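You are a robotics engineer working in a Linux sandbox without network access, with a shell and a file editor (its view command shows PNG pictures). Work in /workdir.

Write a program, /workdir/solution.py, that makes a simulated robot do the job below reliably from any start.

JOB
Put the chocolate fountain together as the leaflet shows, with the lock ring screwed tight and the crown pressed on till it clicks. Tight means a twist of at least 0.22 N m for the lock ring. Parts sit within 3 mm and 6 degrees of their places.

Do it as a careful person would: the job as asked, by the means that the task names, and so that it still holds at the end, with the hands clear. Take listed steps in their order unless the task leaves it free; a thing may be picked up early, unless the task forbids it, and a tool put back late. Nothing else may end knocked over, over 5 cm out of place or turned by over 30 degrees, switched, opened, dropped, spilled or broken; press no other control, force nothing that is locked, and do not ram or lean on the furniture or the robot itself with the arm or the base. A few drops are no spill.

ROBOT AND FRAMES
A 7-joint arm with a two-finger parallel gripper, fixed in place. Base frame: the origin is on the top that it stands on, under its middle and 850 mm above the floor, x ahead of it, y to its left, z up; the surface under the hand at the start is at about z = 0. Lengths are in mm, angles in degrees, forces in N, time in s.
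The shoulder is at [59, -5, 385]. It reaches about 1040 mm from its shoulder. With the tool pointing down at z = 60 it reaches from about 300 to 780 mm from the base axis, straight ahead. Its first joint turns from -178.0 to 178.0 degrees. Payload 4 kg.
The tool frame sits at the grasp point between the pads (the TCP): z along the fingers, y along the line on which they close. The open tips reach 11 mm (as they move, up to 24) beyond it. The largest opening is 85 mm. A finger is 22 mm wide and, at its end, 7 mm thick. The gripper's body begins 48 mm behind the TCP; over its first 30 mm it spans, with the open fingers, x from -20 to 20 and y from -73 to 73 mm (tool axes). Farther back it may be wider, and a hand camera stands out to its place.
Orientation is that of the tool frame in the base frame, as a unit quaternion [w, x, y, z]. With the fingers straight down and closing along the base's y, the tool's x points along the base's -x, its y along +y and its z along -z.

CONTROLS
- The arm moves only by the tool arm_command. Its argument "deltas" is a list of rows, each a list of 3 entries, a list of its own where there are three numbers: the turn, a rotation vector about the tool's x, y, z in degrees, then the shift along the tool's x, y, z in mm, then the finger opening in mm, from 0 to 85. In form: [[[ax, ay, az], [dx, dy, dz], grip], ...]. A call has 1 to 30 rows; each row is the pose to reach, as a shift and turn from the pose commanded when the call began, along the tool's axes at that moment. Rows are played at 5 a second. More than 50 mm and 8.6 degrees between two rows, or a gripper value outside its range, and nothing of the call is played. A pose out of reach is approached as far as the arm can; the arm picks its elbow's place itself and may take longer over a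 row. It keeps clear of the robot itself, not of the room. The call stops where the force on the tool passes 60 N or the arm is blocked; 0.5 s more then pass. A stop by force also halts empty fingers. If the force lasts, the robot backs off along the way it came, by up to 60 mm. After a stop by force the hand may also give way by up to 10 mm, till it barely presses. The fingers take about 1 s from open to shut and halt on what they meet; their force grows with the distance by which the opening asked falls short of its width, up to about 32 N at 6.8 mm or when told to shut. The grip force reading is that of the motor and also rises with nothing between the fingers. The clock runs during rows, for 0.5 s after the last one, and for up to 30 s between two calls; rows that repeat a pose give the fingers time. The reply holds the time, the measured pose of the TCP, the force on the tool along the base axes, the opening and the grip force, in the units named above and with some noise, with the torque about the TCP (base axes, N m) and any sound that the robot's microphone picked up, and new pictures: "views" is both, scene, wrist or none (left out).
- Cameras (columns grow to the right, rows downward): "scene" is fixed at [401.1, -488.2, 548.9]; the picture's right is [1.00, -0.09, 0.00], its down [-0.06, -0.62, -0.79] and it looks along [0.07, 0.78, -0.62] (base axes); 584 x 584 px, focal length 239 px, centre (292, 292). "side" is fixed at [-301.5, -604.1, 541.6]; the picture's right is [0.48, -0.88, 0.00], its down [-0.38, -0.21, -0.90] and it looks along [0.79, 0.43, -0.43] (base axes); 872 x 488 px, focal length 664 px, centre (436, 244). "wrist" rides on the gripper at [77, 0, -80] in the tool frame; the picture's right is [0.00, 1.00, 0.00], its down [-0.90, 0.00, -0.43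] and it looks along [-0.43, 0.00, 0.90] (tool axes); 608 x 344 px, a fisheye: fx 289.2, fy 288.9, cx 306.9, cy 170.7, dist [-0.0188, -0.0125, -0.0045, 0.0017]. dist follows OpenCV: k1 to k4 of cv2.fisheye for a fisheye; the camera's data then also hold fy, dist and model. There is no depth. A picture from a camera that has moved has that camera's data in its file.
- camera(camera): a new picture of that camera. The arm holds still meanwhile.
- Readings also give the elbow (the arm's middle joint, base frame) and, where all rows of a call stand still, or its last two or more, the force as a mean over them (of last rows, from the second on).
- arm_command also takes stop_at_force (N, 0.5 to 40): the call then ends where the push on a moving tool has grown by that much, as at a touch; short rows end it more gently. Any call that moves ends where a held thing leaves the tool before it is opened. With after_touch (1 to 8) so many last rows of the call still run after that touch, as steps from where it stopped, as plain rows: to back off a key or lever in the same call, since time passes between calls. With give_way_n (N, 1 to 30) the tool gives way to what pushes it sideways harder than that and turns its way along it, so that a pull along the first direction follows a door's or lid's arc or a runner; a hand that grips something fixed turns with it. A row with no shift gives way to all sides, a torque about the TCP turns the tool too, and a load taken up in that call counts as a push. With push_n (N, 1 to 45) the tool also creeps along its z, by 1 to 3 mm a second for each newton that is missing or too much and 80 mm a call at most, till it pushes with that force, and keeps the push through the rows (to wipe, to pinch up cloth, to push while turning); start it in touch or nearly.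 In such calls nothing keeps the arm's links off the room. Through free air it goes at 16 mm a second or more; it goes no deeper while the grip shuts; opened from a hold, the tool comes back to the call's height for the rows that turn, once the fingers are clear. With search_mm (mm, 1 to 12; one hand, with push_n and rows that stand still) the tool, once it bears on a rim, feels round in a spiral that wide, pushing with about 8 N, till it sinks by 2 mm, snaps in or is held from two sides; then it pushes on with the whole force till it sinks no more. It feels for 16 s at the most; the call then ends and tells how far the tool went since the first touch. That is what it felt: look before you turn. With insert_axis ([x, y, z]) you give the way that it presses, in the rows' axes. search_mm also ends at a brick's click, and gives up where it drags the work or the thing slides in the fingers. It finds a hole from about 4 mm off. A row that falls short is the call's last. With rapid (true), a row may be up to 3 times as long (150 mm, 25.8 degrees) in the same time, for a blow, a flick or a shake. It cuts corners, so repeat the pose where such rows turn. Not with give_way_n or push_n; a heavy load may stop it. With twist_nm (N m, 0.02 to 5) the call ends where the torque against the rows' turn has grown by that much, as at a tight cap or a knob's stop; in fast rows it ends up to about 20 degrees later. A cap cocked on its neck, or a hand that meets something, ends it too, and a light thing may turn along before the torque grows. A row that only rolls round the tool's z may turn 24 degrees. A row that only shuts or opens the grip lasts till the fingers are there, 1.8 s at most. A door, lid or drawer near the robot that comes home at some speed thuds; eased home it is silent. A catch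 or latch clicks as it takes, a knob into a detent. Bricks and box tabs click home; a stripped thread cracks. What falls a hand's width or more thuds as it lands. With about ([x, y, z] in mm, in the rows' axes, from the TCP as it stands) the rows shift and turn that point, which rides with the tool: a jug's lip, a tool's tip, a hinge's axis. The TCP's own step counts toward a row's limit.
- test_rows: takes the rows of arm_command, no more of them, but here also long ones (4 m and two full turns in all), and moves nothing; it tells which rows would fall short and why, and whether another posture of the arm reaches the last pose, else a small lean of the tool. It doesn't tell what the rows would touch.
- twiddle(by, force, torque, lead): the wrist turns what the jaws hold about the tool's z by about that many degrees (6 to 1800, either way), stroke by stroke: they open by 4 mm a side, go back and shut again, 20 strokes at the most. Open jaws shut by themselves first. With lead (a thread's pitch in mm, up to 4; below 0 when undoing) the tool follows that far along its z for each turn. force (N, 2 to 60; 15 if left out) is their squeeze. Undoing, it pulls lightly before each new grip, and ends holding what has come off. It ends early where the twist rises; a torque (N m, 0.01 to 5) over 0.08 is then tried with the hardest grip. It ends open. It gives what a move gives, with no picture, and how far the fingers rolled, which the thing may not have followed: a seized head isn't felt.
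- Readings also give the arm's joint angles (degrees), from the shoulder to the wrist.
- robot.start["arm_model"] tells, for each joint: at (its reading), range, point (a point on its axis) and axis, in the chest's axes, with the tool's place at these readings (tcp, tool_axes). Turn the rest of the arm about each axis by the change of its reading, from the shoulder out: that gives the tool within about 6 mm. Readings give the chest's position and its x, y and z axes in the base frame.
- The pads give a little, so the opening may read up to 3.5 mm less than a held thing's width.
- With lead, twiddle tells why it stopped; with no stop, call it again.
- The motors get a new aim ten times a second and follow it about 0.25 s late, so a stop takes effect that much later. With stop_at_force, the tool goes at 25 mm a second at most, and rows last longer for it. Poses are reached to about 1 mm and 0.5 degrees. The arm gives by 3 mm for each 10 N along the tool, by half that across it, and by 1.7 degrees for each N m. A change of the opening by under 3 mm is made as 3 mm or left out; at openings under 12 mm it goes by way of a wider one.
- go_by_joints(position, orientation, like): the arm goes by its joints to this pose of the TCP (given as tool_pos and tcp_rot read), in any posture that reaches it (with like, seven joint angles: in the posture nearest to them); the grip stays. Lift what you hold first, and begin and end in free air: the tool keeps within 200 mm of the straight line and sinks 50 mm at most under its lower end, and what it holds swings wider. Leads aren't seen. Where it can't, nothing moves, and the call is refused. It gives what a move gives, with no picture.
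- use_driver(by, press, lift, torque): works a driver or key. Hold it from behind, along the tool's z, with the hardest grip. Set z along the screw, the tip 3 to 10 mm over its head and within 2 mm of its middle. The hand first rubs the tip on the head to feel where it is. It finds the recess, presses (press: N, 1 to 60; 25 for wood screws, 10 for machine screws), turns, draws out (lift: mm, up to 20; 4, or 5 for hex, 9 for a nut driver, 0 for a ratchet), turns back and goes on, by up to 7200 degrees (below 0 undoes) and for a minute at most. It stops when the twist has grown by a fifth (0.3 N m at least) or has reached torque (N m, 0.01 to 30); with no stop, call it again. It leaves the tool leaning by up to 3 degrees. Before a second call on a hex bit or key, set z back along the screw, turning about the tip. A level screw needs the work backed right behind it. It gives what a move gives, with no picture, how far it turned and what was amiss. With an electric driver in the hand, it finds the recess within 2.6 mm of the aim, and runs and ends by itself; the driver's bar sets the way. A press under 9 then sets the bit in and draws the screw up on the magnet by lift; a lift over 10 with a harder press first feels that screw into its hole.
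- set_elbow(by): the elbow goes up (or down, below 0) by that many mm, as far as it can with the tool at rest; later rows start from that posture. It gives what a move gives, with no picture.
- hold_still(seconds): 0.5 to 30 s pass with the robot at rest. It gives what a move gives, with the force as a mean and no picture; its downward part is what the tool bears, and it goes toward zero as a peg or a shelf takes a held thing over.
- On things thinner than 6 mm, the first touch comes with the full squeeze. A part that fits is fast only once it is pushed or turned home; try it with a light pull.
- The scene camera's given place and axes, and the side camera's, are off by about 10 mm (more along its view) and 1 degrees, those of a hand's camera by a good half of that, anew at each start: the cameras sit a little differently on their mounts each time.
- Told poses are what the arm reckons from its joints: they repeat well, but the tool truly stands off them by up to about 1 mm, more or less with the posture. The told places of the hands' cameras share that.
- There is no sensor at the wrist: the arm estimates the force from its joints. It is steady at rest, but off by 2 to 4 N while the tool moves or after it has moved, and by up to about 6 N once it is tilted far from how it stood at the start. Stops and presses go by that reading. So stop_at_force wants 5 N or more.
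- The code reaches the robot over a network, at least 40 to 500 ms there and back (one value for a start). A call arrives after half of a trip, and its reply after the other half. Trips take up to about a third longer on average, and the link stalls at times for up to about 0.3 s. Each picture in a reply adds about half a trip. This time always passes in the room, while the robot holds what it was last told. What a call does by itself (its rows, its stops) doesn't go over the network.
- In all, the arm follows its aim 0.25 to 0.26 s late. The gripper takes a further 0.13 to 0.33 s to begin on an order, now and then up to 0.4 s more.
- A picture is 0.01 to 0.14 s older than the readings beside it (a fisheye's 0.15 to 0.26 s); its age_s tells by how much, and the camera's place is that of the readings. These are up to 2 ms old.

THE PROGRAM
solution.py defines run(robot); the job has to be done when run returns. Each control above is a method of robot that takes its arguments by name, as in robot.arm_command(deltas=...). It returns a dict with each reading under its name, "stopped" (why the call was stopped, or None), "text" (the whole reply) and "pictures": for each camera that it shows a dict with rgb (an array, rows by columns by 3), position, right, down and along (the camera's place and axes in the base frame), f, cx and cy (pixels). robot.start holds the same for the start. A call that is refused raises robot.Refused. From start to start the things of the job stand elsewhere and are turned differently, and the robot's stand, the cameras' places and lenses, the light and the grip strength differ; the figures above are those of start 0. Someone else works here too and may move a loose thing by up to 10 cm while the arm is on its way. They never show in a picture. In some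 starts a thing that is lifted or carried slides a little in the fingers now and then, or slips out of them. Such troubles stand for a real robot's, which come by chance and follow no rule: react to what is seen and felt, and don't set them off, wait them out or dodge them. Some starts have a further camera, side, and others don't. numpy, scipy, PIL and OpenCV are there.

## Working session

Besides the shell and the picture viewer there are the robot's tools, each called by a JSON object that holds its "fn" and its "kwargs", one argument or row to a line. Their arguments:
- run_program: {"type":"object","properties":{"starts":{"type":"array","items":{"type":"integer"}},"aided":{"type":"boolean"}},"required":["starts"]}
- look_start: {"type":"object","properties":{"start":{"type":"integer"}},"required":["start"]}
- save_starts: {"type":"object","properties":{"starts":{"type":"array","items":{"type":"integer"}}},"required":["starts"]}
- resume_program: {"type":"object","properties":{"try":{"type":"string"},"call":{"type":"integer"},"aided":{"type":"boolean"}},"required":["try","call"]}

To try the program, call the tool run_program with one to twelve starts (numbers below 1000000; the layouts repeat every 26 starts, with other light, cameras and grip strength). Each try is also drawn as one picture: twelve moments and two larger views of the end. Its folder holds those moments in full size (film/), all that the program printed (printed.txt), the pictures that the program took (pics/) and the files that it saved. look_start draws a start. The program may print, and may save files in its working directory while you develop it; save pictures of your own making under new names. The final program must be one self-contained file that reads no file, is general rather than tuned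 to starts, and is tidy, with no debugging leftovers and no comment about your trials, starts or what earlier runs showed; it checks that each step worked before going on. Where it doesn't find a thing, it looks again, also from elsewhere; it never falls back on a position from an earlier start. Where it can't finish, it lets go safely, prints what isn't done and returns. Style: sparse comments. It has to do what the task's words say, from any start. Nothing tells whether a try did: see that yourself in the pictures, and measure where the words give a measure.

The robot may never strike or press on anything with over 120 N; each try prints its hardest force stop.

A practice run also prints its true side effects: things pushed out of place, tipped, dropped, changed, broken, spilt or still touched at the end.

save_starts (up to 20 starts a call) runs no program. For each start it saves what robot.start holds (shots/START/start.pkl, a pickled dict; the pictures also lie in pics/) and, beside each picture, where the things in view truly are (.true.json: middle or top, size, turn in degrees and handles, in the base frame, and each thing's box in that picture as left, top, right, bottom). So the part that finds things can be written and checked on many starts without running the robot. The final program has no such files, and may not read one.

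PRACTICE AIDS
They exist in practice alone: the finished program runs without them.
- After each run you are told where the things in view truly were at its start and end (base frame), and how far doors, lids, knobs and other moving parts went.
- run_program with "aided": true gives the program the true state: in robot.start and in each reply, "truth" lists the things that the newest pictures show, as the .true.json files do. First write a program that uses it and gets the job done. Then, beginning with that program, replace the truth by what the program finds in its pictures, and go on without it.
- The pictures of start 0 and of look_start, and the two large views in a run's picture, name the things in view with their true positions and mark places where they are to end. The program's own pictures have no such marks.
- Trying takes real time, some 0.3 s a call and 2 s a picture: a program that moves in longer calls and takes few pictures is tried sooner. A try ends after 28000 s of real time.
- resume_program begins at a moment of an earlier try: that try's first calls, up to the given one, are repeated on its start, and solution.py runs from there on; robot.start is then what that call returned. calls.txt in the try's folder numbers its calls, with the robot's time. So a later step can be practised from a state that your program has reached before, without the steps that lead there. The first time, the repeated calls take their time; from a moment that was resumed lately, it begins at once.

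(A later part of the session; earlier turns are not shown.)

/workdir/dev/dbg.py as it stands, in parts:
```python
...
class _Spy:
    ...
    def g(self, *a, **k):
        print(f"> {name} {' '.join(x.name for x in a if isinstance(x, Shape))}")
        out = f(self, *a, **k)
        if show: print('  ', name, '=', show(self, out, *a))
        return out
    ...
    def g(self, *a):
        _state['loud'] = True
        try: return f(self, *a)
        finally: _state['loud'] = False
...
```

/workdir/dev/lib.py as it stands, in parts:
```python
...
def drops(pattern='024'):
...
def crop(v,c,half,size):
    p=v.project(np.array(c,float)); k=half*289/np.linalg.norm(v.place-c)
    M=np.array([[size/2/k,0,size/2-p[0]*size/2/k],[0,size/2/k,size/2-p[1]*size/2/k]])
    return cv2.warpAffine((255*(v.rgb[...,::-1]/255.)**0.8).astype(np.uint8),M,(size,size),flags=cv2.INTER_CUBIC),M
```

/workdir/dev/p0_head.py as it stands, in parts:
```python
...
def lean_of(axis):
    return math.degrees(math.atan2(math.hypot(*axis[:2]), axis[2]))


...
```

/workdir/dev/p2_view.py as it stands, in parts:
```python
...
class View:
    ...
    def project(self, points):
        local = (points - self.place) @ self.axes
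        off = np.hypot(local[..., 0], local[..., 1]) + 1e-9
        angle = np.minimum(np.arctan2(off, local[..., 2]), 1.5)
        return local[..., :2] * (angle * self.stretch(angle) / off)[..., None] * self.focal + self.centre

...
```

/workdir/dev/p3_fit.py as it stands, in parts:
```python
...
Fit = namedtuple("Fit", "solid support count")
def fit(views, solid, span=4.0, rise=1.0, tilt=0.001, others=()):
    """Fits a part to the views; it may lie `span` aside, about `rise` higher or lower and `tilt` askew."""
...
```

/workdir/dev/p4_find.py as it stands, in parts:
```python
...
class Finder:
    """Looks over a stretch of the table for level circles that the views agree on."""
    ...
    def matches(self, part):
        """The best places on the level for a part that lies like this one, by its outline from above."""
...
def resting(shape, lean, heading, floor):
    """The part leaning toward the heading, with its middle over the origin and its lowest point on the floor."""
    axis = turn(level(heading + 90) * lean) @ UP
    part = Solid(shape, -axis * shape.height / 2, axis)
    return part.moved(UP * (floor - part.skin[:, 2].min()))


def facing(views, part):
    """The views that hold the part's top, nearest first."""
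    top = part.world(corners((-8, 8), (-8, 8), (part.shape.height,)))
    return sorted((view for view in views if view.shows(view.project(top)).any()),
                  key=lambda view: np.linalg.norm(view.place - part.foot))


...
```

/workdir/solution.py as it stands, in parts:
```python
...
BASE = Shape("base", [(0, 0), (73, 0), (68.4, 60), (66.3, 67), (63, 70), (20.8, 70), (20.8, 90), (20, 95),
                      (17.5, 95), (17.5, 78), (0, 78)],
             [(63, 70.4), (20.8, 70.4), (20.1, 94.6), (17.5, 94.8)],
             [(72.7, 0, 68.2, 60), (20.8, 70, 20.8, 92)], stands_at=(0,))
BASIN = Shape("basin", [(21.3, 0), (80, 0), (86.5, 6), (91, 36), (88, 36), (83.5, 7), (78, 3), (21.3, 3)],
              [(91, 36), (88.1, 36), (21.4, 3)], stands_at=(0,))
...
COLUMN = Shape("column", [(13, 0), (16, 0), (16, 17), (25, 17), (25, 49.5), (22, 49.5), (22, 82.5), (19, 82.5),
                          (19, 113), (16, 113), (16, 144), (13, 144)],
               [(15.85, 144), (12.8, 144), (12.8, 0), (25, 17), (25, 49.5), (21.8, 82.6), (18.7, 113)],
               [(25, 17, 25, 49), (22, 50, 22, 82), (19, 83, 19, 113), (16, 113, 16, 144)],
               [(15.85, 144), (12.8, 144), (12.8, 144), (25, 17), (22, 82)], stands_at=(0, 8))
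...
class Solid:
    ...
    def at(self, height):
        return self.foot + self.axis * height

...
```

```bash
cd /workdir/dev; cat p8_job.py
```

```text
# ---------------------------------------------------------------- the job

# low: height of the finger tips on the part; width: what they close on; leans: of the hand, the best first;
# over: height of the foot when it is clear over the fountain; snug: where its close fit begins; seat: where it ends.
Step = namedtuple("Step", "low width leans over snug seat")
STEPS = {
    BASIN: Step(11, 4, (0, 15, 30), 112, 95, 70),
    RING: Step(3, 58, (0, 12, 25), 106, 95, 82),
    AUGER: Step(97, 24, (0, 15, 27, 58), 116, 96, 78),
    COLUMN: Step(115.5, 32, (15, 0, 58, 27), 230, 200, 78),
    LARGE: Step(22.7, 51.7, (45,), 226, 142, 109.3),
    MEDIUM: Step(19.6, 45.6, (45, 35, 25), 226, 176, 145.3),
    SMALL: Step(18, 39.7, (45, 35, 25), 250, 209, 177.8),
    CROWN: Step(3, 48, (0, 12, 25, 38), 232, 222, 213),
}
RING_HOME, CROWN_HOME = 73.0, 212.0
WALL_FLARE = 8.5
LIFT = 55.0
CROSSING = 24.0


def opening_for(shape):
    return min(85.0, STEPS[shape].width + 26)


def grasp_pose(part, heading, lean, side=0):
    """The tool's place and axes for a grip across the part or, at a `side` of the basin, on its wall."""
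    step = STEPS[part.shape]
    height = step.low + 11 * (math.sin(math.radians(lean)) + math.cos(math.radians(lean)))
    radius = 84.1 + height * math.tan(math.radians(WALL_FLARE))
    spin = part.axes @ turn(UP * heading)
    axes = spin @ turn([-side * WALL_FLARE, 0, 0]) @ hand_frame(0, lean)
    return part.foot + spin @ [0, side * radius, height] - axes[:, 2] * (tip_length(step.width) - 11), axes


def into_tool(part, place, axes):
    return Solid(part.shape, (part.foot - place) @ axes, part.axis @ axes)


def out_of_tool(held, place, axes):
    return Solid(held.shape, place + axes @ held.foot, axes @ held.axis)


def pose_for(held, foot, axes):
    """The tool's pose, with axes near these, that has the held part upright with its foot there."""
    axes = upright(axes @ held.axis).T @ axes
    return foot - axes @ held.foot, axes


def station(azimuth, radius, height=390.0):
    """Joint angles for a look down from above the table."""
    lean = np.interp(radius, (335, 620), (15, 40))
    return solve(SHOULDER * [1, 1, 0] + level(azimuth) * radius + UP * height, hand_frame(azimuth, lean), 0, 1)


class Job:
    def __init__(self, robot):
        self.robot, self.arm, self.room = robot, Arm(robot), Room(robot.start)
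        self.parts = self.room.parts
        self.built = [BASE]
        self.error = np.zeros(6)
        self.held = None

    # ---- getting about and looking

    def travel(self, goal, lowest=0.0):
        skip = (self.held.shape,) if self.held else ()
        ways = self.room.route(self.arm.joints, goal, body_of(self.arm.gap, self.held), skip, lowest)
        if ways is None:
            raise Trouble("there is no clear way for the arm")
        for way in ways:
            self.arm.follow(way)

    def look(self):
        return View(self.arm.stay(1, views="wrist"), self.error)

    def look_from(self, stations):
        self.arm.set_grip(85)
        views = []
        for joints in stations:
            self.travel(joints)
            views.append(self.look())
        return views

    def look_at(self, target):
        """Views of a place from above and from four sides."""
        self.arm.set_grip(85)
        views = []
        for side in [UP] + [unit(UP + 0.6 * level(azimuth)) for azimuth in range(45, 360, 90)]:
            eye = target + side * (370 - target[2]) / side[2]
            frames = [upright(side) @ hand_frame(heading, CAMERA_TILT) for heading in range(0, 360, 30)]
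            _, joints = min((self.room.posture(eye - axes @ CAMERA_AT, axes, (), body_of(85), near=self.arm.joints)
                             for axes in frames), key=lambda option: option[0])
            if joints is not None:
                views += self.look_from([joints])
        return views

    def look_round(self, aside=0.0):
        return self.look_from([station(azimuth + aside, 335 + 3 * abs(aside)) for azimuth in range(-80, 81, 32)]
                              + [station(azimuth + aside, 620 + 3 * aside) for azimuth in range(40, -41, -20)])

    def survey(self):
        shapes, views = [BASE, *STEPS], []
        for aside in (0, 10, -10):
            views += self.look_round(aside)
            self.error = calibrate_on_texture(views)
            for wanted in ((BASE, BASIN), shapes):
                found = identify(views, wanted, ())
                low = [part for shape, part in found.items() if not shape.tall]
                self.error = calibrate_on_parts(views, low, self.error)
            if len(found) == len(shapes):
                break
        else:
            raise Trouble("could not find the " + ", ".join(shape.name for shape in shapes if shape not in found))
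        self.parts.update({shape: confirm(views, part).solid for shape, part in found.items()})
        self.room.furnish(standing_points(views))
        base = self.parts[BASE]
        facing_out = math.degrees(math.atan2(base.foot[1], base.foot[0] - SHOULDER[0]))
        close = self.look_from([solve(base.at(200), hand_frame(facing_out + spin), 0, 1) for spin in (0, 120, -120)])
        self.error = calibrate_on_parts(views + close, low, self.error)
        self.parts[BASE] = fit(close, base, 6, 0.3).solid

    def search(self, shape):
        """Finds a part that is not where it was."""
        was = self.parts[shape].foot
        known = [part for part in self.parts.values() if part.shape is not shape]
        out = was - SHOULDER
        azimuth, distance = math.degrees(math.atan2(out[1], out[0])), math.hypot(*out[:2])
        radius = np.interp(distance, (300, 757), (335, 620))
        apart = math.degrees(110 / radius)
        views = self.look_from([station(azimuth + k * apart, radius, 360) for k in (-1, 0, 1)])
        found = identify(views, [shape], known, was[:2] - 220, was[:2] + 220)
        if not found:
            found = identify(views + self.look_round(), [shape], known)
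        if not found:
            raise Trouble(f"could not find the {shape.name}")
        self.parts[shape] = found[shape]

    def fountain(self):
        return [self.parts[shape] for shape in self.built]

    def others(self, shape):
        return [part for part in self.parts.values() if part.shape is not shape
                and np.linalg.norm((part.foot - self.arm.place)[:2]) < 250]

    # ---- choosing the grip

    def plan_seat(self, held, near):
        """The cost of the best way to hold this part over the fountain, and the joint angles there."""
        step, body = STEPS[held.shape], body_of(opening_for(held.shape), held)
        seat = self.parts[BASE].at(step.seat)
        rise = step.over + CROSSING - step.seat
        options = []
        for spin in range(0, 360, 20):
            place, axes = pose_for(held, seat, turn(UP * spin) @ forward(near)[1])
            cost, joints = self.room.posture(place, axes, (rise / 2, rise + 5), body, (held.shape, *self.built), near)
            if joints is not None:
                options.append((cost, solve(place + UP * rise, axes, joints[2], np.sign(joints[5]))))
        return min(options, key=lambda option: option[0], default=(math.inf, None))

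    def plan_grasp(self, part):
        """The heading, lean and side of the best grip, and the joint angles above it."""
        shape = part.shape
        body = body_of(opening_for(shape))
        best = math.inf, None, None
        for rank, lean in enumerate(STEPS[shape].leans):
            for side in (1, -1) if shape is BASIN else (0,):
                options = []
                for heading in range(0, 360, 15):
                    place, axes = grasp_pose(part, heading, lean, side)
                    cost, joints = self.room.posture(place, axes, (LIFT, 2.5 * LIFT), body, (shape,))
                    if joints is not None:
                        options.append((cost + 4 * rank, heading, joints))
                for cost, heading, joints in sorted(options, key=lambda option: option[0])[:3]:
                    if cost < best[0]:
                        place, axes = grasp_pose(part, heading, lean, side)
                        cost += self.plan_seat(into_tool(part, place, axes), joints)[0]
                        if cost < best[0]:
                            best = cost, (heading, lean, side), solve(place + UP * LIFT, axes, joints[2], np.sign(joints[5]))
        if best[1] is None:
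            raise Trouble(f"the {shape.name} cannot be reached")
        return best[1:]

    # ---- taking a part

    def take(self, shape):
        arm, step = self.arm, STEPS[shape]
        grip, above = self.plan_grasp(self.parts[shape])
        self.travel(above, 200)
        arm.set_grip(opening_for(shape))
        views = [self.look()]
        rise = 0.3 if shape.tall else 1.0
        found = fit(views, self.parts[shape], 7, rise, 1.0, self.others(shape))
        if found.support < 0.42:
            raise Trouble(f"the {shape.name} is not where it was")
        if not arm.move(*grasp_pose(found.solid, *grip), step=5, stop_at_force=8):
            raise Trouble(f"the fingers met something at the {shape.name}")
        views.append(self.look())
        if fit(views[1:], found.solid, 2, rise, others=self.others(shape)).support < 0.35:
            raise Trouble(f"the {shape.name} is not between the fingers")
        part = self.parts[shape] = fit(views, found.solid, 2, rise, 1.0, self.others(shape)).solid
        place, axes = grasp_pose(part, *grip)
        if np.linalg.norm(place - arm.aim[0]) > 0.8:
            arm.move(place, axes)
        arm.set_grip(max(0, step.width - 10))
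        arm.stay()
        self.held = into_tool(part, arm.place, arm.axes)
        self.check_hold()
        arm.shift(UP * 12, step=4)
        arm.shift(UP * (step.over - part.foot[2] if self.on_fountain(part) else 45 if shape.tall else 28), step=12)
        self.check_hold()

    def on_fountain(self, part):
        return np.linalg.norm((part.at(part.shape.height / 2) - self.parts[BASE].foot)[:2]) < BASE.radius

    def holding(self):
        return self.held is not None and abs(self.arm.gap - STEPS[self.held.shape].width + 0.5) < 3.5

    def check_hold(self):
        if not self.holding():
            raise Trouble(f"the {self.held.shape.name} is not in the hand")

    def measure_held(self, view):
        """Where the part is in the hand, in case it has slid or swung between the fingers."""
        shape, fountain = self.held.shape, self.fountain()
        pinch = UP * (tip_length(self.arm.gap) - 11)
        span = 6 if shape is BASIN else 1.2 if shape.tall else 2
        best = fit([view], out_of_tool(self.held, *view.tool), span, 0.7, 0.4, fountain)
        rating = best.support + 0.07
        for swing in (0, 2.5, -2.5, 5, -5, 8, -8, 12, -12, 17, -17, 23, -23):
            spin = turn([0, swing, 0])
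            guess = out_of_tool(Solid(shape, pinch + spin @ (self.held.foot - pinch), spin @ self.held.axis), *view.tool)
            for slide in (0, 4, 8, 12, 16, -4, -8) if rating < 0.85 - 0.02 * abs(swing) or rating < 0.55 else ():
                found = fit([view], guess.moved(-UP * slide), span, 1.5, 1.0, fountain)
                worth = found.support - 0.002 * abs(slide) - 0.003 * abs(swing)
                if worth > rating:
                    best, rating = found, worth
        if best.support < 0.35:
            raise Trouble(f"the {shape.name} is not seen in the hand")
        self.held = into_tool(best.solid, *view.tool)
        return best.solid

    # ---- putting it on

    def measure_fountain(self, view, others=()):
        shift, support, count = fit_together(view, self.fountain(), 6, others)
        if count < 130:
            return
        if support < 0.35:
            raise Trouble("the fountain is not where it was")
        for shape in self.built:
            self.parts[shape] = self.parts[shape].moved(shift)

    def aim(self, shape):
        """Holds the part upright over the fountain; returns the point on the axis at table level."""
        for _ in range(4):
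            self.check_hold()
            view = self.look()
            part = self.measure_held(view)
            self.measure_fountain(view, [part])
            origin = self.parts[BASE].foot.copy()
            if COLUMN in self.built:
                origin[:2] = fit([view], self.parts[COLUMN], 1.5, 0.3, 0.1, [part]).solid.at(COLUMN.height)[:2]
            goal = origin + UP * STEPS[shape].over
            self.arm.move(*pose_for(self.held, goal, self.arm.aim[1]), step=10)
            if np.linalg.norm(part.foot - goal) < 3 and lean_of(part.axis) < 1.5:
                break
        return origin

    def held_height(self, origin):
        return out_of_tool(self.held, self.arm.place, self.arm.axes).foot[2] - origin[2]

    def sink(self, shape, origin, steer):
        """Goes down till the part bears on something, slowly where it may catch."""
        arm, step = self.arm, STEPS[shape]
        for height, pace in ((step.snug + 9, 5), (step.snug + 3, 2), (step.snug - 4, 1.2),
                             (step.seat + 14, 4), (step.seat + 3, 2), (step.seat - 9, 1)):
            drop = self.held_height(origin) - height
            if drop > 1:
                pose = (pose_for(self.held, origin + UP * height, arm.aim[1]) if steer and height > step.snug
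                        else (arm.aim[0] - UP * drop,))
                if not arm.move(*pose, step=pace, stop_at_force=6):
                    break
        self.check_hold()

    def lower(self, shape, origin):
        """Lets the part down the axis, feeling for the fit where it catches; True when it is on its seat."""
        arm, step = self.arm, STEPS[shape]
        home = step.seat + (13 if shape.tall else 2.5)
        for searches in range(3):
            self.sink(shape, origin, searches == 0)
            if self.held_height(origin) > home:
                self.measure_held(self.look())
            if self.held_height(origin) < home:
                return True
            if searches < 2:
                arm.stay(search_mm=3, push_n=8, insert_axis=(-UP @ arm.axes).tolist())
        return False

    def carry(self, shape):
        """Brings the part over the fountain; up to the basin it stays low, where a fall does little harm."""
        arm, centre = self.arm, self.parts[BASE].foot
        _, over = self.plan_seat(self.held, arm.joints)
        if over is None:
            raise Trouble(f"the {shape.name} cannot be brought over the fountain")
        foot = out_of_tool(self.held, arm.place, arm.axes).foot
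        back, body = (foot - centre) * [1, 1, 0], body_of(arm.gap, self.held)
        distances = np.arange(BASIN.radius + shape.radius + 24, np.linalg.norm(back) - 20, 30)
        for distance, aside, share in product(distances, (0, 20, -20, 40, -40), (1, 0.7, 0.35, 0)):
            joints = arm.joints + (over - arm.joints) * share
            goal = centre + turn(UP * aside) @ unit(back) * distance + UP * foot[2]
            beside = solve(*pose_for(self.held, goal, forward(joints)[1]), joints[2], np.sign(joints[5]))
            if play(beside) > 0 and self.room.clearance(beside, body, (shape,)) > 21:
                ways = self.room.route(arm.joints, beside, body, (shape,), highest=arm.place[2] + 45, arches=())
                if ways:
                    for way in ways:
                        arm.follow(way)
                    break
        self.travel(over)

    def put_on(self, shape):
        arm, step = self.arm, STEPS[shape]
        if not self.on_fountain(self.parts[shape]):
            self.carry(shape)
        for _ in range(3):
            origin = self.aim(shape)
            if self.lower(shape, origin):
                break
            arm.shift(UP * (step.over + 3 - self.held_height(origin)), step=10)
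        else:
            raise Trouble(f"the {shape.name} does not go on")
        self.parts[shape] = Solid(shape, origin + UP * step.seat)
        self.let_go(step.over - step.seat + 10)

    def let_go(self, rise):
        self.arm.set_grip(opening_for(self.held.shape))
        self.held = None
        self.arm.shift(UP * rise)

    def check_seat(self, shape, height):
        view = self.look()
        self.built.append(shape)
        self.measure_fountain(view)
        self.built.remove(shape)
        found = fit([view], self.parts[shape], 3, 2.0, 1.5, [part for part in self.fountain() if part.shape is not shape])
        return found

    def recover(self, shape):
        arm = self.arm
        if self.holding():
            raise Trouble("stuck")
        self.held = None
        arm.set_grip(opening_for(shape))
        arm.shift(UP * LIFT)
        self.search(shape)

    def mount(self, shape):
        for _ in range(5):
            try:
                self.take(shape)
                self.put_on(shape)
                self.check_seat(shape, STEPS[shape].seat)
                self.built.append(shape)
                return
            except Trouble as trouble:
                print(trouble)
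                self.recover(shape)
        raise Trouble(f"the {shape.name} is not on")

    def build(self):
        self.survey()
        for shape in STEPS:
            self.mount(shape)
            if shape is RING:
                self.screw_ring()
        self.press_crown()

    def press_crown(self):
        arm, crown = self.arm, self.parts[CROWN]
        axes = hand_frame(math.degrees(math.atan2(crown.foot[1], crown.foot[0] - SHOULDER[0])))
        place = crown.at(CROWN.height + tip_length(38))
        self.travel(solve(place + UP * 25, axes, 0, 1))
        arm.set_grip(38)
        arm.move(place + UP * 5, axes)
        for force in (24, 34, 45):
            arm.shift(-UP * 10, step=1, stop_at_force=5)
            clicked = "snap" in arm.stay(12, push_n=force)["text"]
            arm.move(place + UP * 5, axes, step=3)
            if clicked:
                break
        arm.move(place + UP * 50, axes)
        self.check_seat(CROWN, CROWN_HOME)

    def screw_ring(self):
        arm = self.arm
        ring = self.parts[RING]
        heading = math.degrees(math.atan2(ring.foot[1], ring.foot[0] - SHOULDER[0]))
        place, axes = grasp_pose(ring, heading, 0)
        self.travel(solve(place + UP * 40, axes, 0, 1))
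        arm.set_grip(72)
        arm.move(place + UP * 1.5, axes, step=10)
        for _ in range(3):
            reply = arm.note(self.robot.twiddle(by=1300, force=15, torque=0.3, lead=3))
            if "rose" in reply["text"]:
                break
        arm.grip = arm.gap
        arm.set_grip(0)
        arm.stay(3, push_n=12)
        arm.move(arm.aim[0], arm.aim[1] @ turn(UP * 28), spin_step=1, push_n=12, twist_nm=0.5)
        for _ in range(2):
            arm.move(arm.aim[0], arm.aim[1] @ turn(UP * 2.5), spin_step=0.5, push_n=12)
        arm.set_grip(72)
        arm.shift(UP * 45)
        self.parts[RING] = Solid(RING, ring.foot * [1, 1, 0] + UP * (self.parts[BASE].foot[2] + RING_HOME))
        self.check_seat(RING, RING_HOME)


def run(robot):
    Job(robot).build()
```

```bash
cd /workdir/dev; cat dbg.py drop.py drop_collect.py lib.py ed.py; cat /tmp/f.py; cat /tmp/surv.py; cat /tmp/plan.py; ls /workdir /workdir/runs 2>/dev/null; nproc
```

```text
# ================= debugging wrapper (not part of the final program)
import pickle as _pk, time as _tm, traceback as _tb
np.set_printoptions(suppress=True, precision=1, linewidth=200)
_SKIP = ('time','tool_pos','tcp_rot','contact_force','torque','finger_gap','grip_force','joint angles','elbow','chest position','chest axes','mean force',"joints allow a turn about the tool's z of")
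_state = dict(n=0, views=[], job=None, truth={})
class _Spy:
    def __init__(s, r): s._r = r; s.start = r.start; s.Refused = r.Refused
    def __getattr__(s, name):
        def call(**kw):
            try: r = getattr(s._r, name)(**kw)
            except s.Refused as e:
                _state['n'] += 1; print('   REFUSED', name, e); raise
            _state['n'] += 1
            for t in r.get('truth', []): _state['truth'][t['name']] = t
            extra = ' | '.join(l for l in r['text'].split('\n') if l.split(':')[0] not in _SKIP)
            if 'wrist' in r.get('pictures', {}): extra = ''
            o = {k: v for k, v in kw.items() if k not in ('deltas', 'position', 'orientation', 'like', 'insert_axis')}
            j = _state['job']; hs = ''
            if j is not None and 'tool_pos' in r and r.get('truth'):
                P, A = pose_of(r)
                if j.held:
                    for t in r['truth']:
                        if j.held.shape.name.split()[0] in t['name']: hs = f"H{(np.array(t['centre']) - P) @ A} tilt {t['tilt']}"
                if name == 'twiddle' or 'push_n' in kw or _state.get('loud'):
                    hs += f" T{r['torque']} roll {math.degrees(math.atan2(A[1,0],A[0,0])):.2f} " + str([(t['name'][-4:], t['yaw'], t['foot_top_z'][0]) for t in r['truth'] if t['name'][-4:] in ('ring', 'base', 'rown')])
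            extra = hs + ' ' + extra
            print(f"   #{_state['n']} {name[:5]} {len(kw.get('deltas', []))} {o or ''} t{r['time']} p{r.get('tool_pos')} F{r.get('contact_force')} gap {r.get('finger_gap')} q3 {r.get('joint angles',[0]*3)[2]} {extra[:420]}")
            return r
        return call
def _wrap(owner, name, show=None):
    f = getattr(owner, name)
    def g(self, *a, **k):
        print(f"> {name} {' '.join(x.name for x in a if isinstance(x, Shape))}")
        out = f(self, *a, **k)
        if show: print('  ', name, '=', show(self, out, *a))
        return out
    setattr(owner, name, g)
def _s(p): return f"{p.shape.name} foot {p.foot} tilt {p.axis[:2]*57.3}"
_fit0, _tog0, _look0 = fit, fit_together, Job.look
def fit(views, solid, *a, **k):
    f = _fit0(views, solid, *a, **k)
    if _state['job'].parts and len(views) <= 2 and len(_state['views']) > 14 and not _state.get('quiet'):
        print(f"     fit v{[v.index for v in views]} {_s(f.solid)} moved {f.solid.foot - solid.foot} sup {f.support:.2f} n {f.count}")
        _state['views'][views[-1].index]['fits'].append((f.solid.shape.name, f.solid.foot, f.solid.axis, f.support))
    return f
def fit_together(view, solids, *a, **k):
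    shift, sup, n = _tog0(view, solids, *a, **k)
    print(f"     together v{view.index} base {solids[0].foot + shift} moved {shift} sup {sup:.2f} n {n}")
    _state['views'][view.index]['stack'] = [(s.shape.name, s.foot + shift, s.axis) for s in solids]
    return shift, sup, n
_id0 = identify
def identify(*a, **k):
    _state['quiet'] = True
    out = _id0(*a, **k); _state['quiet'] = False
    print('     identify', [_s(p) for p in out.values()] if len(out) < 4 else len(out))
    return out
def _look(self):
    v = _look0(self); v.index = len(_state['views']); r = dict(self.arm.reading)
    _state['views'].append(dict(reading=r, error=self.error.copy(), fits=[], stack=[], call=_state['n']))
    if self.held and r.get('truth'):
        print('     truth', [(t['name'], t['centre'], t['tilt'], t['foot_top_z']) for t in r['truth'] if self.held.shape.name.split()[0] in t['name']])
    return v
Job.look = _look
for _n in [n for n in vars(Job) if n in 'take put_on search screw_ring press_crown recover tighten set_down find_fountain'.split()]: _wrap(Job, _n)
_wrap(Job, 'survey', lambda j, o: f"{np.round(j.error,2).tolist()} " + '; '.join(f'{p.shape.name} {p.foot}' for p in j.parts.values()))
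_wrap(Job, 'plan_grasp', lambda j, o, *a: o)
_wrap(Job, 'lower', lambda j, o, shape, origin: (o, round(j.held_height(origin) - STEPS[shape].seat, 1) if j.held else None))
_mh0 = Job.measure_held
def _mh(self, view):
    _state['quiet'] = True; before = out_of_tool(self.held, *view.tool)
    try: p = _mh0(self, view)
    finally: _state['quiet'] = False; _state['views'][view.index]['held'] = (before.shape.name, before.foot, before.axis); _state['views'][view.index]['stack'] = [(s.shape.name, s.foot, s.axis) for s in self.fountain()]
    f = _fit0([view], p, 1, 0.1, 0.1, self.fountain())
    print(f"     held v{view.index} {_s(p)} moved {p.foot - before.foot} sup {f.support:.2f} n {f.count}")
    _state['views'][view.index]['fits'].append((p.shape.name, p.foot, p.axis, f.support))
    return p
Job.measure_held = _mh
def _loud(name):
    f = getattr(Job, name)
    def g(self, *a):
        _state['loud'] = True
        try: return f(self, *a)
        finally: _state['loud'] = False
    setattr(Job, name, g)
_loud('screw_ring'); _loud('press_crown')
_init0 = Job.__init__
def _init(self, robot): _init0(self, robot); _state['job'] = self
Job.__init__ = _init
_tinit = Trouble.__init__
def _ti(self, *a): print('!! TROUBLE', *a); Exception.__init__(self, *a)
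Trouble.__init__ = _ti
_run0 = run
def run(robot):
    t0 = _tm.process_time()
    try: _run0(_Spy(robot))
    except Exception: print(_tb.format_exc()[-900:])
    finally:
        _pk.dump(_state['views'], open('views.pkl', 'wb'))
        print('cpu', round(_tm.process_time() - t0), 'views', len(_state['views']))
        print('\n' * 3 + ' ' * 3000)


# ---- practice harness: lets parts go on purpose, to try out the recovery
import random as _rnd
_R = _rnd.SystemRandom()
_order = list(STEPS)
_plan = {}
def _schedule(first_weights, later=1.0, crossing=0.75):
    first = _R.choices(range(8), first_weights)[0]
    for k, sh in enumerate(_order):
        if k == first or (k > first and _R.random() < later):
            _plan[sh] = ('r', _R.uniform(18, 125 + 45 * (sh is BASIN))) if _R.random() < crossing else ('z', _R.uniform(0.3, 1.0) * STEPS[sh].over)
    print('PLAN', [(s.name, k, round(v)) for s, (k, v) in _plan.items()])
_follow0 = Arm.follow
def _follow(self, way):
    j = _state['job']
    if j.held and j.held.shape in _plan and len(way) > 1:
        sh = j.held.shape; kind, value = _plan[sh]
        fine = np.vstack([np.linspace(a, b, 4, endpoint=False) for a, b in zip(way, way[1:])] + [way[-1:]])
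        feet = np.array([out_of_tool(j.held, *forward(q)[:2]).foot for q in fine])
        hit = np.linalg.norm((feet - j.parts[BASE].foot)[:, :2], axis=1) < value if kind == 'r' else feet[:, 2] > value
        if hit.any():
            k = int(hit.argmax()); k0 = max(0, k - 8); del _plan[sh]
            _follow0(self, fine[:k0 + 1])
            ahead = unit(feet[min(k + 1, len(feet) - 1)] - feet[max(k0 - 1, 0)])
            rows = [[[0, 0, 0], (ahead @ self.axes * 13 * n).tolist(), self.grip if n < 1 else min(85, self.gap + 7)] for n in (1, 2, 3, 4)]
            self.grip = rows[-1][2]
            self.note(self.robot.arm_command(deltas=rows)); self.stay(5)
            print('DROPPED', sh.name, kind, round(value), 'rel', feet[k] - j.parts[BASE].foot)
            _state['dropped'] = feet[k]
            raise Trouble('dropped on purpose')
    _follow0(self, way)
Arm.follow = _follow
_schedule([1, 1, 1.2, 1.2, 2, 2, 2, 2])
_rec0 = Job.recover
class _Stop(Exception): pass
def _rec(self, shape):
    at = _state.pop('dropped', None)
    if at is None: return _rec0(self, shape)
    self.held = None
    self.arm.set_grip(85); self.arm.move(self.arm.place * [1, 1, 0] + UP * max(300, self.arm.place[2] + 10))
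    del self.parts[shape]
    n = len(_state['views']); self.look_at(at * [1, 1, 0] + UP * 60)
    t = [t for k, t in _state['truth'].items() if shape.name.split()[0] in k][0]
    print('OUTCOME', shape.name, 'views', n, len(_state['views']), 'from', at - self.parts[BASE].foot, 'to', np.array(t['centre']) - self.parts[BASE].foot, 'tilt', t['tilt'], t['foot_top_z'], 'base', self.parts[BASE].foot)
    _state['views'][n]['drop'] = dict(shape=shape.name, at=at, last=len(_state['views']), parts={s.name: (p.foot, p.axis) for s, p in self.parts.items()}, built=[s.name for s in self.built], truth=t)
    if t['tilt'] > 4 or t['foot_top_z'][0] > 4: raise _Stop()
    self.parts[shape] = Solid(shape, [*t['centre'][:2], 0]); self.search(shape)
Job.recover = _rec
import sys, glob, pickle, time, os
sys.path.insert(0,'/workdir/dev')
from mont import mont
for _f in sorted(glob.glob('/workdir/dev/p[0-9]*_*.py')):
    exec(compile(open(_f).read(),_f,'exec'))
np.set_printoptions(suppress=True,precision=2,linewidth=170)
def ld(f): return pickle.load(open(f,'rb'))
def overlay(view,solids,sc=3,pad=14,others=(),size=None,dots=True):
    P=[]
    for s in solids:
        pts,_=seen_outline(view,s,[o for o in list(solids)+list(others) if o is not s]); P.append(view.project(s.world(pts)))
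    P=np.vstack(P)
    if len(P)==0: return np.zeros((50,50,3),np.uint8)
    lo=np.maximum(P.min(0)-pad,0).astype(int); hi=np.minimum(P.max(0)+pad,[607,343]).astype(int)
    if size: sc=size/max(hi-lo)
    im=(255*(view.rgb[lo[1]:hi[1],lo[0]:hi[0],::-1]/255.)**0.75).astype(np.uint8)
    im=cv2.resize(im,None,fx=sc,fy=sc,interpolation=cv2.INTER_CUBIC)
    if dots:
        for p in P: cv2.circle(im,tuple(np.round(((p-lo+0.5)*sc-0.5)*8).astype(int)),8,(0,0,255),-1,cv2.LINE_AA,3)
    return im
SH={'fountain base':BASE,'fountain basin':BASIN,'lock ring':RING,'fountain auger':AUGER,'fountain column':COLUMN,'large fountain tier':LARGE,'medium fountain tier':MEDIUM,'small fountain tier':SMALL,'fountain crown':CROWN}
def true_solids(s):
    T={}
    for f in glob.glob(f'/workdir/shots/{s%26}/pics/*.true.json'):
        import json
        J=json.load(open(f)); J=J if isinstance(J,list) else J.get('things',J)
        for t in J: T[t['name']]=t
    return solids_of(T.values())
def solids_of(T):
    out={}
    for t in T:
        if t['name'] in SH:
            sh=SH[t['name']]; c=np.array(t['centre'],float)
            if sh is BASE: c[:2]+=4*level(t['yaw']+90)[:2]
            out[sh]=Solid(sh,[c[0],c[1],t['foot_top_z'][0] if t['tilt']==0 else c[2]-sh.height/2])
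    return out
def rzmap(pairs,rs,zs,others=()):
    """pairs: (view, solid); support of each circle, visibility from the solid"""
    a=np.linspace(0,2*np.pi,72,endpoint=False); e=np.stack([np.cos(a),np.sin(a),0*a],-1)
    S=np.zeros((len(zs),len(rs)))
    for v,s in pairs:
        g=np.log(v.colour.mean(2)+25); gx=cv2.Sobel(g,cv2.CV_32F,1,0,ksize=3)/8; gy=cv2.Sobel(g,cv2.CV_32F,0,1,ksize=3)/8
        for i,z in enumerate(zs):
            uv=v.project(s.world(rs[:,None,None]*e+UP*z)); t=unit(np.roll(uv,-1,1)-np.roll(uv,1,1))
            A=v.sample(gx,uv,cv2.INTER_CUBIC); B=v.sample(gy,uv,cv2.INTER_CUBIC); gn=A*t[...,1]-B*t[...,0]; gt=A*t[...,0]+B*t[...,1]
            S[i]+=(np.sqrt(np.maximum(gn**2-2*gt**2,0)+1e-4)**0.5*v.shows(uv)).mean(1)
    return S/len(pairs)
def rzshow(S,rs,zs,sh,sc=8,n=10):
    from scipy.ndimage import maximum_filter
    d=rs[1]-rs[0]; m=(S==maximum_filter(S,size=(int(3/d)|1,int(1.5/d)|1))); I=np.argwhere(m); I=I[np.argsort(-S[m])][:n]
    print(sh.name,[(round(float(rs[j]),1),round(float(zs[i]),1),round(float(S[i,j])*1000)) for i,j in I])
    im=cv2.applyColorMap((255*(S-S.min())/(S.max()-S.min())).astype(np.uint8)[::-1],cv2.COLORMAP_VIRIDIS)
    im=cv2.resize(im,None,fx=sc*d,fy=sc*d,interpolation=cv2.INTER_CUBIC)
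    P=np.column_stack([(sh.section[:,0]-rs[0]+d/2)*sc,(zs[-1]-sh.section[:,1]+d/2)*sc]).astype(np.int32)
    cv2.polylines(im,[P],True,(0,0,255),1)
    return im
def bundle(groups,e,zsig=0.001,span=0):
    """groups: list of (views, solid)"""
    def arrange(v):
        out=[]
        for k,(V,s) in enumerate(groups):
            m=s.moved(v[6+3*k:9+3*k])
            for w in V: w.mount(e+v[:6]); out.append((w,m))
        return out
    v,sup,n=align(arrange,[4,4,4,.5,.5,.5]+[3,3,zsig]*len(groups)); arrange(v)
    return e+v[:6],[s.moved(v[6+3*k:9+3*k]) for k,(V,s) in enumerate(groups)],sup
def refine(pairs,extra=(),walls=()):
    sh=pairs[0][1].shape; out=[]
    import copy
    for kind,item in [('rim',r) for r in list(sh.rims)+list(extra)]+[('wall',w) for w in list(sh.walls)+list(walls)]:
        one=copy.copy(sh); one.rims=np.array([item] if kind=='rim' else []).reshape(-1,2); one.walls=np.array([item] if kind=='wall' else []).reshape(-1,4)
        if kind=='wall': one.rims=np.array([[0.01,-500]])
        def arrange(v):
            o=[]
            for view,s in pairs:
                m=Solid(one,s.foot+s.axis*v[1],s.axis); k=1+v[0]/item[0]; base=m.axes.copy()
                m.world=lambda P,m=m,k=k: (P*[k,k,1])@m.axes.T+m.foot
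                m.hides=lambda P,eye,m=m,k=k,s=s: s.hides(s.world(m.local(P)/[k,k,1]),eye)
                o.append((view,m))
            return o
        v,sup,n=align(arrange,[2,3 if kind=='rim' else 0.01])
        print(f'   {sh.name} {kind} {np.array(item)} -> dr {v[0]:.2f} dz {v[1]:.2f}  support {sup:.2f} n {n}')
def survey_of(s): return ld(glob.glob(f'/workdir/runs/01[79]_start{s}/survey.pkl')[0])
STARTS=[0,1,2,3,4,5,6,7,8,9,10,11,12,13,14]
BYNAME={s.name:s for s in SH.values()}
class FakeRobot:
    def __init__(s,st): s.start=ld(f'/workdir/shots/{st}/start.pkl')
def job_of(st):
    P,pts=ld('/tmp/rooms.pkl')[st]
    j=Job(FakeRobot(st)); j.parts.update({BYNAME[n]:Solid(BYNAME[n],f) for n,f in P.items()}); j.room.furnish(pts); return j
def views_of(d):
    V=ld(d+'/views.pkl'); out=[]
    for i,x in enumerate(V):
        v=View(x['reading'],x['error']); v.x=x; v.index=i
        v.stack=[Solid(BYNAME[n],f,a) for n,f,a in x['stack']]
        v.truth={SH[t['name']]:t for t in x['reading'].get('truth',[]) if t['name'] in SH}
        v.before=Solid(BYNAME[x['held'][0]],*x['held'][1:]) if 'held' in x else None
        out.append(v)
    return out
def drops(pattern='024'):
    out=[]
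    for d in sorted(glob.glob(f'/workdir/runs/{pattern}_start*')):
        X=ld(d+'/views.pkl')
        for i,x in enumerate(X):
            if 'drop' in x:
                D=dict(x['drop']); D['dir']=d; D['shape']=BYNAME[D['shape']]
                D['views']=[View(y['reading'],y['error']) for y in X[i:D['last']]]
                D['parts']={BYNAME[n]:Solid(BYNAME[n],*p) for n,p in D['parts'].items()}
                out.append(D)
    return out
def crop(v,c,half,size):
    p=v.project(np.array(c,float)); k=half*289/np.linalg.norm(v.place-c)
    M=np.array([[size/2/k,0,size/2-p[0]*size/2/k],[0,size/2/k,size/2-p[1]*size/2/k]])
    return cv2.warpAffine((255*(v.rgb[...,::-1]/255.)**0.8).astype(np.uint8),M,(size,size),flags=cv2.INTER_CUBIC),M
def sub(p,*pairs):
    p='/workdir/dev/'+p
    s=open(p).read()
    for a,b in pairs:
        assert s.count(a)==1,(p,a,s.count(a))
        s=s.replace(a,b)
    open(p,'w').write(s)
def between(p,a,b,new):
    p='/workdir/dev/'+p
    s=open(p).read(); i=s.index(a); k=s.index(b,i) if b else len(s)
    open(p,'w').write(s[:i]+new+s[k:])
exec(open('/workdir/dev/lib.py').read())
from multiprocessing import Pool
DD=drops()
def one(k):
    D=DD[k]; sh=D['shape']; V=D['views']; at=D['at']; t=time.time()
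    F=Finder(V,at[:2]-330,at[:2]+330)
    G=[g for lean in (0,*sh.lies_at) for h in (range(0,360,5) if lean%180 else (0,)) for g in F.matches(resting(sh,lean,h,1))]
    G.sort(key=lambda g:-g[0]); t1=time.time()-t
    c=np.array(D['truth']['centre']); out=[]; seen=[]
    for sc,p in G:
        m=p.at(sh.height/2)
        if any(np.linalg.norm(m-q.at(sh.height/2))<12 and p.axis@q.axis>0.95 for q in seen): continue
        seen.append(p); f=fit(facing(V,p),p,4,2,3,list(D['parts'].values())) if facing(V,p) else Fit(p,0,0)
        out.append(f"{sc:.2f}/{f.support:.2f}/{f.count}(d{np.linalg.norm(f.solid.at(sh.height/2)-c):.0f},l{lean_of(f.solid.axis):.0f})")
        if len(seen)>4: break
    return D['dir'][-7:],sh.name,D['truth']['tilt'],f'{t1:.0f}s',*out
with Pool(2) as p:
    for r in p.imap(one,range(len(DD))): print(*r)
exec(open('/workdir/dev/lib.py').read())
from multiprocessing import Pool
def one(st):
    S=survey_of(st); S=S if isinstance(S,list) else S['views']
    views=[View(r,np.zeros(6)) for r in S[:11]]
    t=time.time(); shapes=[BASE,*STEPS]
    error=calibrate_on_texture(views)
    for wanted in ((BASE,BASIN),shapes):
        found=identify(views,wanted,())
        low=[p for s,p in found.items() if not s.tall]
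        error=calibrate_on_parts(views,low,error)
    T=true_solids(st); out=[]
    for s in shapes:
        if s not in found: out.append(f'{s.name} MISSING'); continue
        F=confirm(views,found[s]); out.append(f"{np.linalg.norm((F.solid.foot-T[s].foot)[:2]):.1f}/{F.support:.2f}")
    return st,len(S),out,round(time.time()-t)
if __name__=='__main__':
    with Pool(2) as p:
        for r in p.imap(one,STARTS): print(*r)
exec(open('/workdir/dev/lib.py').read())
from multiprocessing import Pool
class A: pass
def one(st):
    j=job_of(st); out=[]; a=j.arm=A(); t=time.time()
    def put(q): a.joints=q; a.place,a.axes,_=forward(q)
    put(station(0,335)); a.gap=85; log=[]
    def follow(way):
        if j.held: log.extend(out_of_tool(j.held,*forward(x)[:2]).foot for x in way)
        put(way[-1])
    a.follow=follow
    for sh in STEPS:
        part=j.parts[sh]; g,above=j.plan_grasp(part); j.travel(above,200)
        P,X=grasp_pose(part,*g); j.held=into_tool(part,P,X); a.gap=STEPS[sh].width
        put(solve(P+UP*(57 if sh.tall else 40),X,above[2],np.sign(above[5]))); log.clear()
        j.carry(sh); L=np.array(log); d=np.linalg.norm(np.diff(L,axis=0),axis=1); r=np.linalg.norm((L[1:]-j.parts[BASE].foot)[:,:2],axis=1)
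        h=np.linalg.norm(np.diff(L,axis=0)[:,:2],axis=1)
        out.append(f"{g[1]}:{d.sum():.0f}/{h[L[1:,2]>100].sum():.0f}/{L[:,2].max():.0f}")
        j.parts[sh]=Solid(sh,j.parts[BASE].at(STEPS[sh].seat)); j.built.append(sh); j.held=None
    return st,*out,round(time.time()-t)
if __name__=='__main__':
    with Pool(2) as p:
        for r in p.imap(one,STARTS): print(*r)
/workdir:
dev
pics
runs
shots
solution.py
start0

/workdir/runs:
003_start0
004_start0
005_start0
006_start0
007_start0
008_start0
009_start0
010_start0
011_start0
012_start0
013_start0
014_start0
015_start0
016_start0
017_start0
017_start13
017_start2
018_start13
019_start1
019_start10
019_start11
019_start12
019_start14
019_start3
019_start4
019_start5
019_start6
019_start7
019_start8
019_start9
020_start0
020_start2
021_start0
022_start0
022_start13
022_start2
022_start7
023_start15
023_start16
023_start17
023_start18
023_start19
023_start20
023_start21
023_start22
023_start23
023_start24
023_start25
023_start27
024_start0
024_start1
024_start10
024_start12
024_start2
024_start3
024_start4
024_start5
024_start6
024_start7
024_start8
024_start9
2
```

```bash
cd /workdir/dev; cat mont.py; cat > /tmp/a.py <<'E'
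exec(open('/workdir/dev/lib.py').read())
DD=drops()
ims=[]
for D in DD:
    t=D['truth']; print(D['dir'][-8:],D['shape'].name,t['tilt'],np.array(t['centre'])-D['parts'][BASE].foot,len(D['views']),D['at']-D['parts'][BASE].foot)
    if D['shape'] is COLUMN or t['tilt'] in range(60,85):
        if t['tilt']>4: ims.append(np.hstack([crop(v,t['centre'],130,240)[0] for v in D['views']]+[np.zeros((240,240,3),np.uint8)]*(5-len(D['views']))))
cv2.imwrite('/tmp/o.png',np.vstack(ims))
E
python3 /tmp/a.py
```

```text
import cv2, numpy as np, sys
def mont(ims,cols,out='/tmp/a.png'):
    h=max(i.shape[0] for i in ims); w=max(i.shape[1] for i in ims)
    ims=[cv2.copyMakeBorder(i,0,h-i.shape[0],0,w-i.shape[1],0) for i in ims]
    while len(ims)%cols: ims.append(np.zeros_like(ims[0]))
    cv2.imwrite(out,np.vstack([np.hstack(ims[j:j+cols]) for j in range(0,len(ims),cols)]))
4_start0 basin 0 [-167.64    7.46   18.32] 5 [-144.67   13.95  109.08]
4_start0 lock ring 176 [98.11 73.08  8.74] 5 [ 98.25  68.54 141.71]
4_start1 medium tier 172 [209.96 -40.45  20.24] 5 [108.86 -13.94 244.13]
_start10 crown 180 [-123.78  201.57    8.92] 5 [-21.35 101.37 233.74]
_start12 medium tier 169 [-209.41   44.65   19.94] 5 [-113.48   11.86  245.  ]
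4_start2 column 95 [  -6.36 -128.16   22.64] 3 [ 94.77 -78.72 187.71]
4_start3 small tier 71 [-70.45  -0.76 119.96] 5 [-42.57  -1.32 253.83]
4_start4 basin 0 [-192.66   62.47   17.88] 4 [-194.98   57.64   89.06]
4_start4 lock ring 180 [ -4.86 117.4    7.05] 5 [-12.15  71.94 140.05]
4_start5 column 95 [-137.86  -64.21   22.31] 5 [-25.96   2.24 240.95]
4_start6 large tier 180 [212.61 -25.09  17.31] 5 [ 86.37 -10.94 246.2 ]
4_start7 crown 80 [164.92 209.64  20.86] 5 [ 39.28  15.4  242.32]
4_start8 column 95 [-215.53   54.05   22.4 ] 5 [-21.37   3.57 243.18]
4_start9 basin 0 [-222.65  -66.12   18.09] 5 [-90.18 -14.74 119.91]
```

View /tmp/o.png

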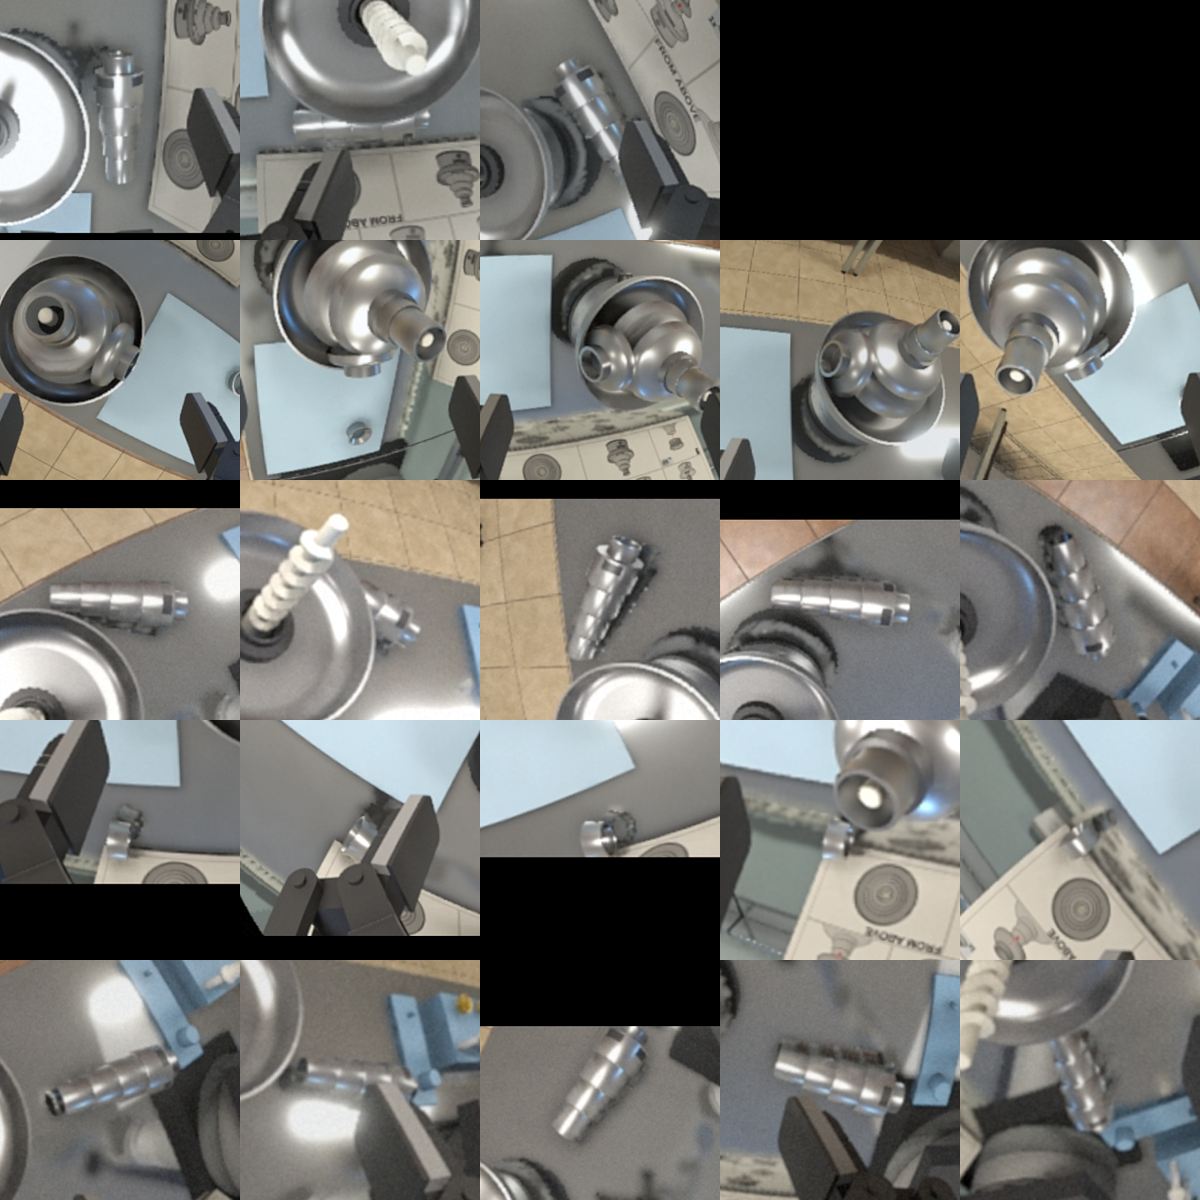

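```bash
cd /workdir/dev; cat > /tmp/f.py <<'E'
exec(open('/workdir/dev/lib.py').read())
from multiprocessing import Pool
DD=drops()
def cover(v,parts):
    for p in parts:
        pts=p.skin
        if ((pts-v.place)@v.axes[:,2]).min()>20:
            cv2.fillConvexPoly(v.free,cv2.convexHull(np.round(v.project(pts)).astype(np.int32)),0)
def one(k):
    D=DD[k]; sh=D['shape']; V=D['views']; at=D['at']; t=time.time()
    if sh is BASIN: return ()
    for v in V: cover(v,[p for p in D['parts'].values()])
    F=Finder(V,at[:2]-330,at[:2]+330)
    G=[g for lean in (0,*sh.lies_at) for h in (range(0,360,5) if lean%180 else (0,)) for g in F.matches(resting(sh,lean,h,1))]
    G.sort(key=lambda g:-g[0]); t1=time.time()-t
    c=np.array(D['truth']['centre']); out=[]; seen=[]
    for sc,p in G:
        m=p.at(sh.height/2)
        if any(np.linalg.norm(m-q.at(sh.height/2))<8 and p.axis@q.axis>0.98 for q in seen): continue
        seen.append(p); f=fit(facing(V,p),p,4,2,3,list(D['parts'].values())) if facing(V,p) else Fit(p,0,0)
        d=np.linalg.norm(f.solid.at(sh.height/2)-c)
        out.append((f.support,f"{sc:.2f}/{f.support:.2f}/{f.count}(#{len(seen)},d{d:.0f},l{lean_of(f.solid.axis):.0f})"))
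        if len(seen)>24: break
    return D['dir'][-7:],sh.name,D['truth']['tilt'],f'{t1:.0f}s',*[o[1] for o in sorted(out)[::-1][:5]]
with Pool(2) as p:
    for r in p.imap(one,range(len(DD))): print(*r)
E
python3 /tmp/f.py
```

```text
_start0 lock ring 176 0s 0.55/0.60/433(#1,d1,l2) 0.23/0.33/511(#3,d185,l3) 0.27/0.00/0(#2,d230,l0)
_start1 medium tier 172 0s 0.69/0.58/864(#1,d4,l180) 0.42/0.30/812(#2,d4,l1) 0.15/0.26/216(#3,d455,l179) 0.13/0.26/163(#6,d485,l1) 0.14/0.00/0(#5,d298,l0)
start10 crown 180 2s 0.55/0.62/433(#1,d1,l180) 0.41/0.45/477(#17,d3,l4) 0.42/0.45/372(#12,d92,l86) 0.41/0.42/78(#15,d312,l80) 0.41/0.41/67(#16,d331,l80)
start12 medium tier 169 0s 0.69/0.67/888(#1,d5,l180) 0.41/0.35/831(#2,d5,l4) 0.14/0.25/529(#6,d235,l2) 0.16/0.11/167(#3,d406,l180) 0.14/0.06/334(#5,d425,l0)
_start2 column 95 3s 0.20/0.51/214(#7,d1,l95) 0.20/0.40/216(#11,d14,l93) 0.19/0.33/305(#16,d367,l95) 0.18/0.30/211(#24,d87,l0) 0.18/0.30/318(#25,d381,l94)
_start3 small tier 71 0s 0.16/0.33/265(#6,d320,l1) 0.28/0.32/414(#1,d292,l179) 0.17/0.31/295(#3,d303,l180) 0.16/0.23/350(#5,d300,l1) 0.17/0.16/99(#4,d272,l1)

_start4 lock ring 180 0s 0.42/0.50/361(#1,d1,l1) 0.27/0.23/305(#2,d334,l1) 0.24/0.00/0(#3,d323,l0)
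_start5 column 95 3s 0.18/0.47/555(#17,d1,l95) 0.17/0.44/56(#24,d202,l95) 0.19/0.35/541(#11,d9,l96) 0.20/0.34/278(#4,d322,l94) 0.17/0.31/278(#22,d199,l95)
_start6 large tier 180 0s 0.68/0.64/1012(#1,d1,l180) 0.43/0.29/943(#2,d2,l1) 0.17/0.27/260(#4,d320,l179) 0.18/0.27/357(#3,d289,l179) 0.15/0.24/169(#6,d319,l0)
_start7 crown 80 2s 0.47/0.51/49(#11,d356,l79) 0.49/0.51/47(#6,d358,l80) 0.54/0.49/48(#1,d359,l80) 0.51/0.48/57(#3,d370,l81) 0.43/0.46/62(#20,d345,l80)
_start8 column 95 3s 0.29/0.45/526(#1,d1,l96) 0.22/0.37/251(#5,d223,l94) 0.20/0.36/306(#9,d231,l94) 0.19/0.34/249(#11,d341,l97) 0.25/0.33/279(#2,d208,l94)
```

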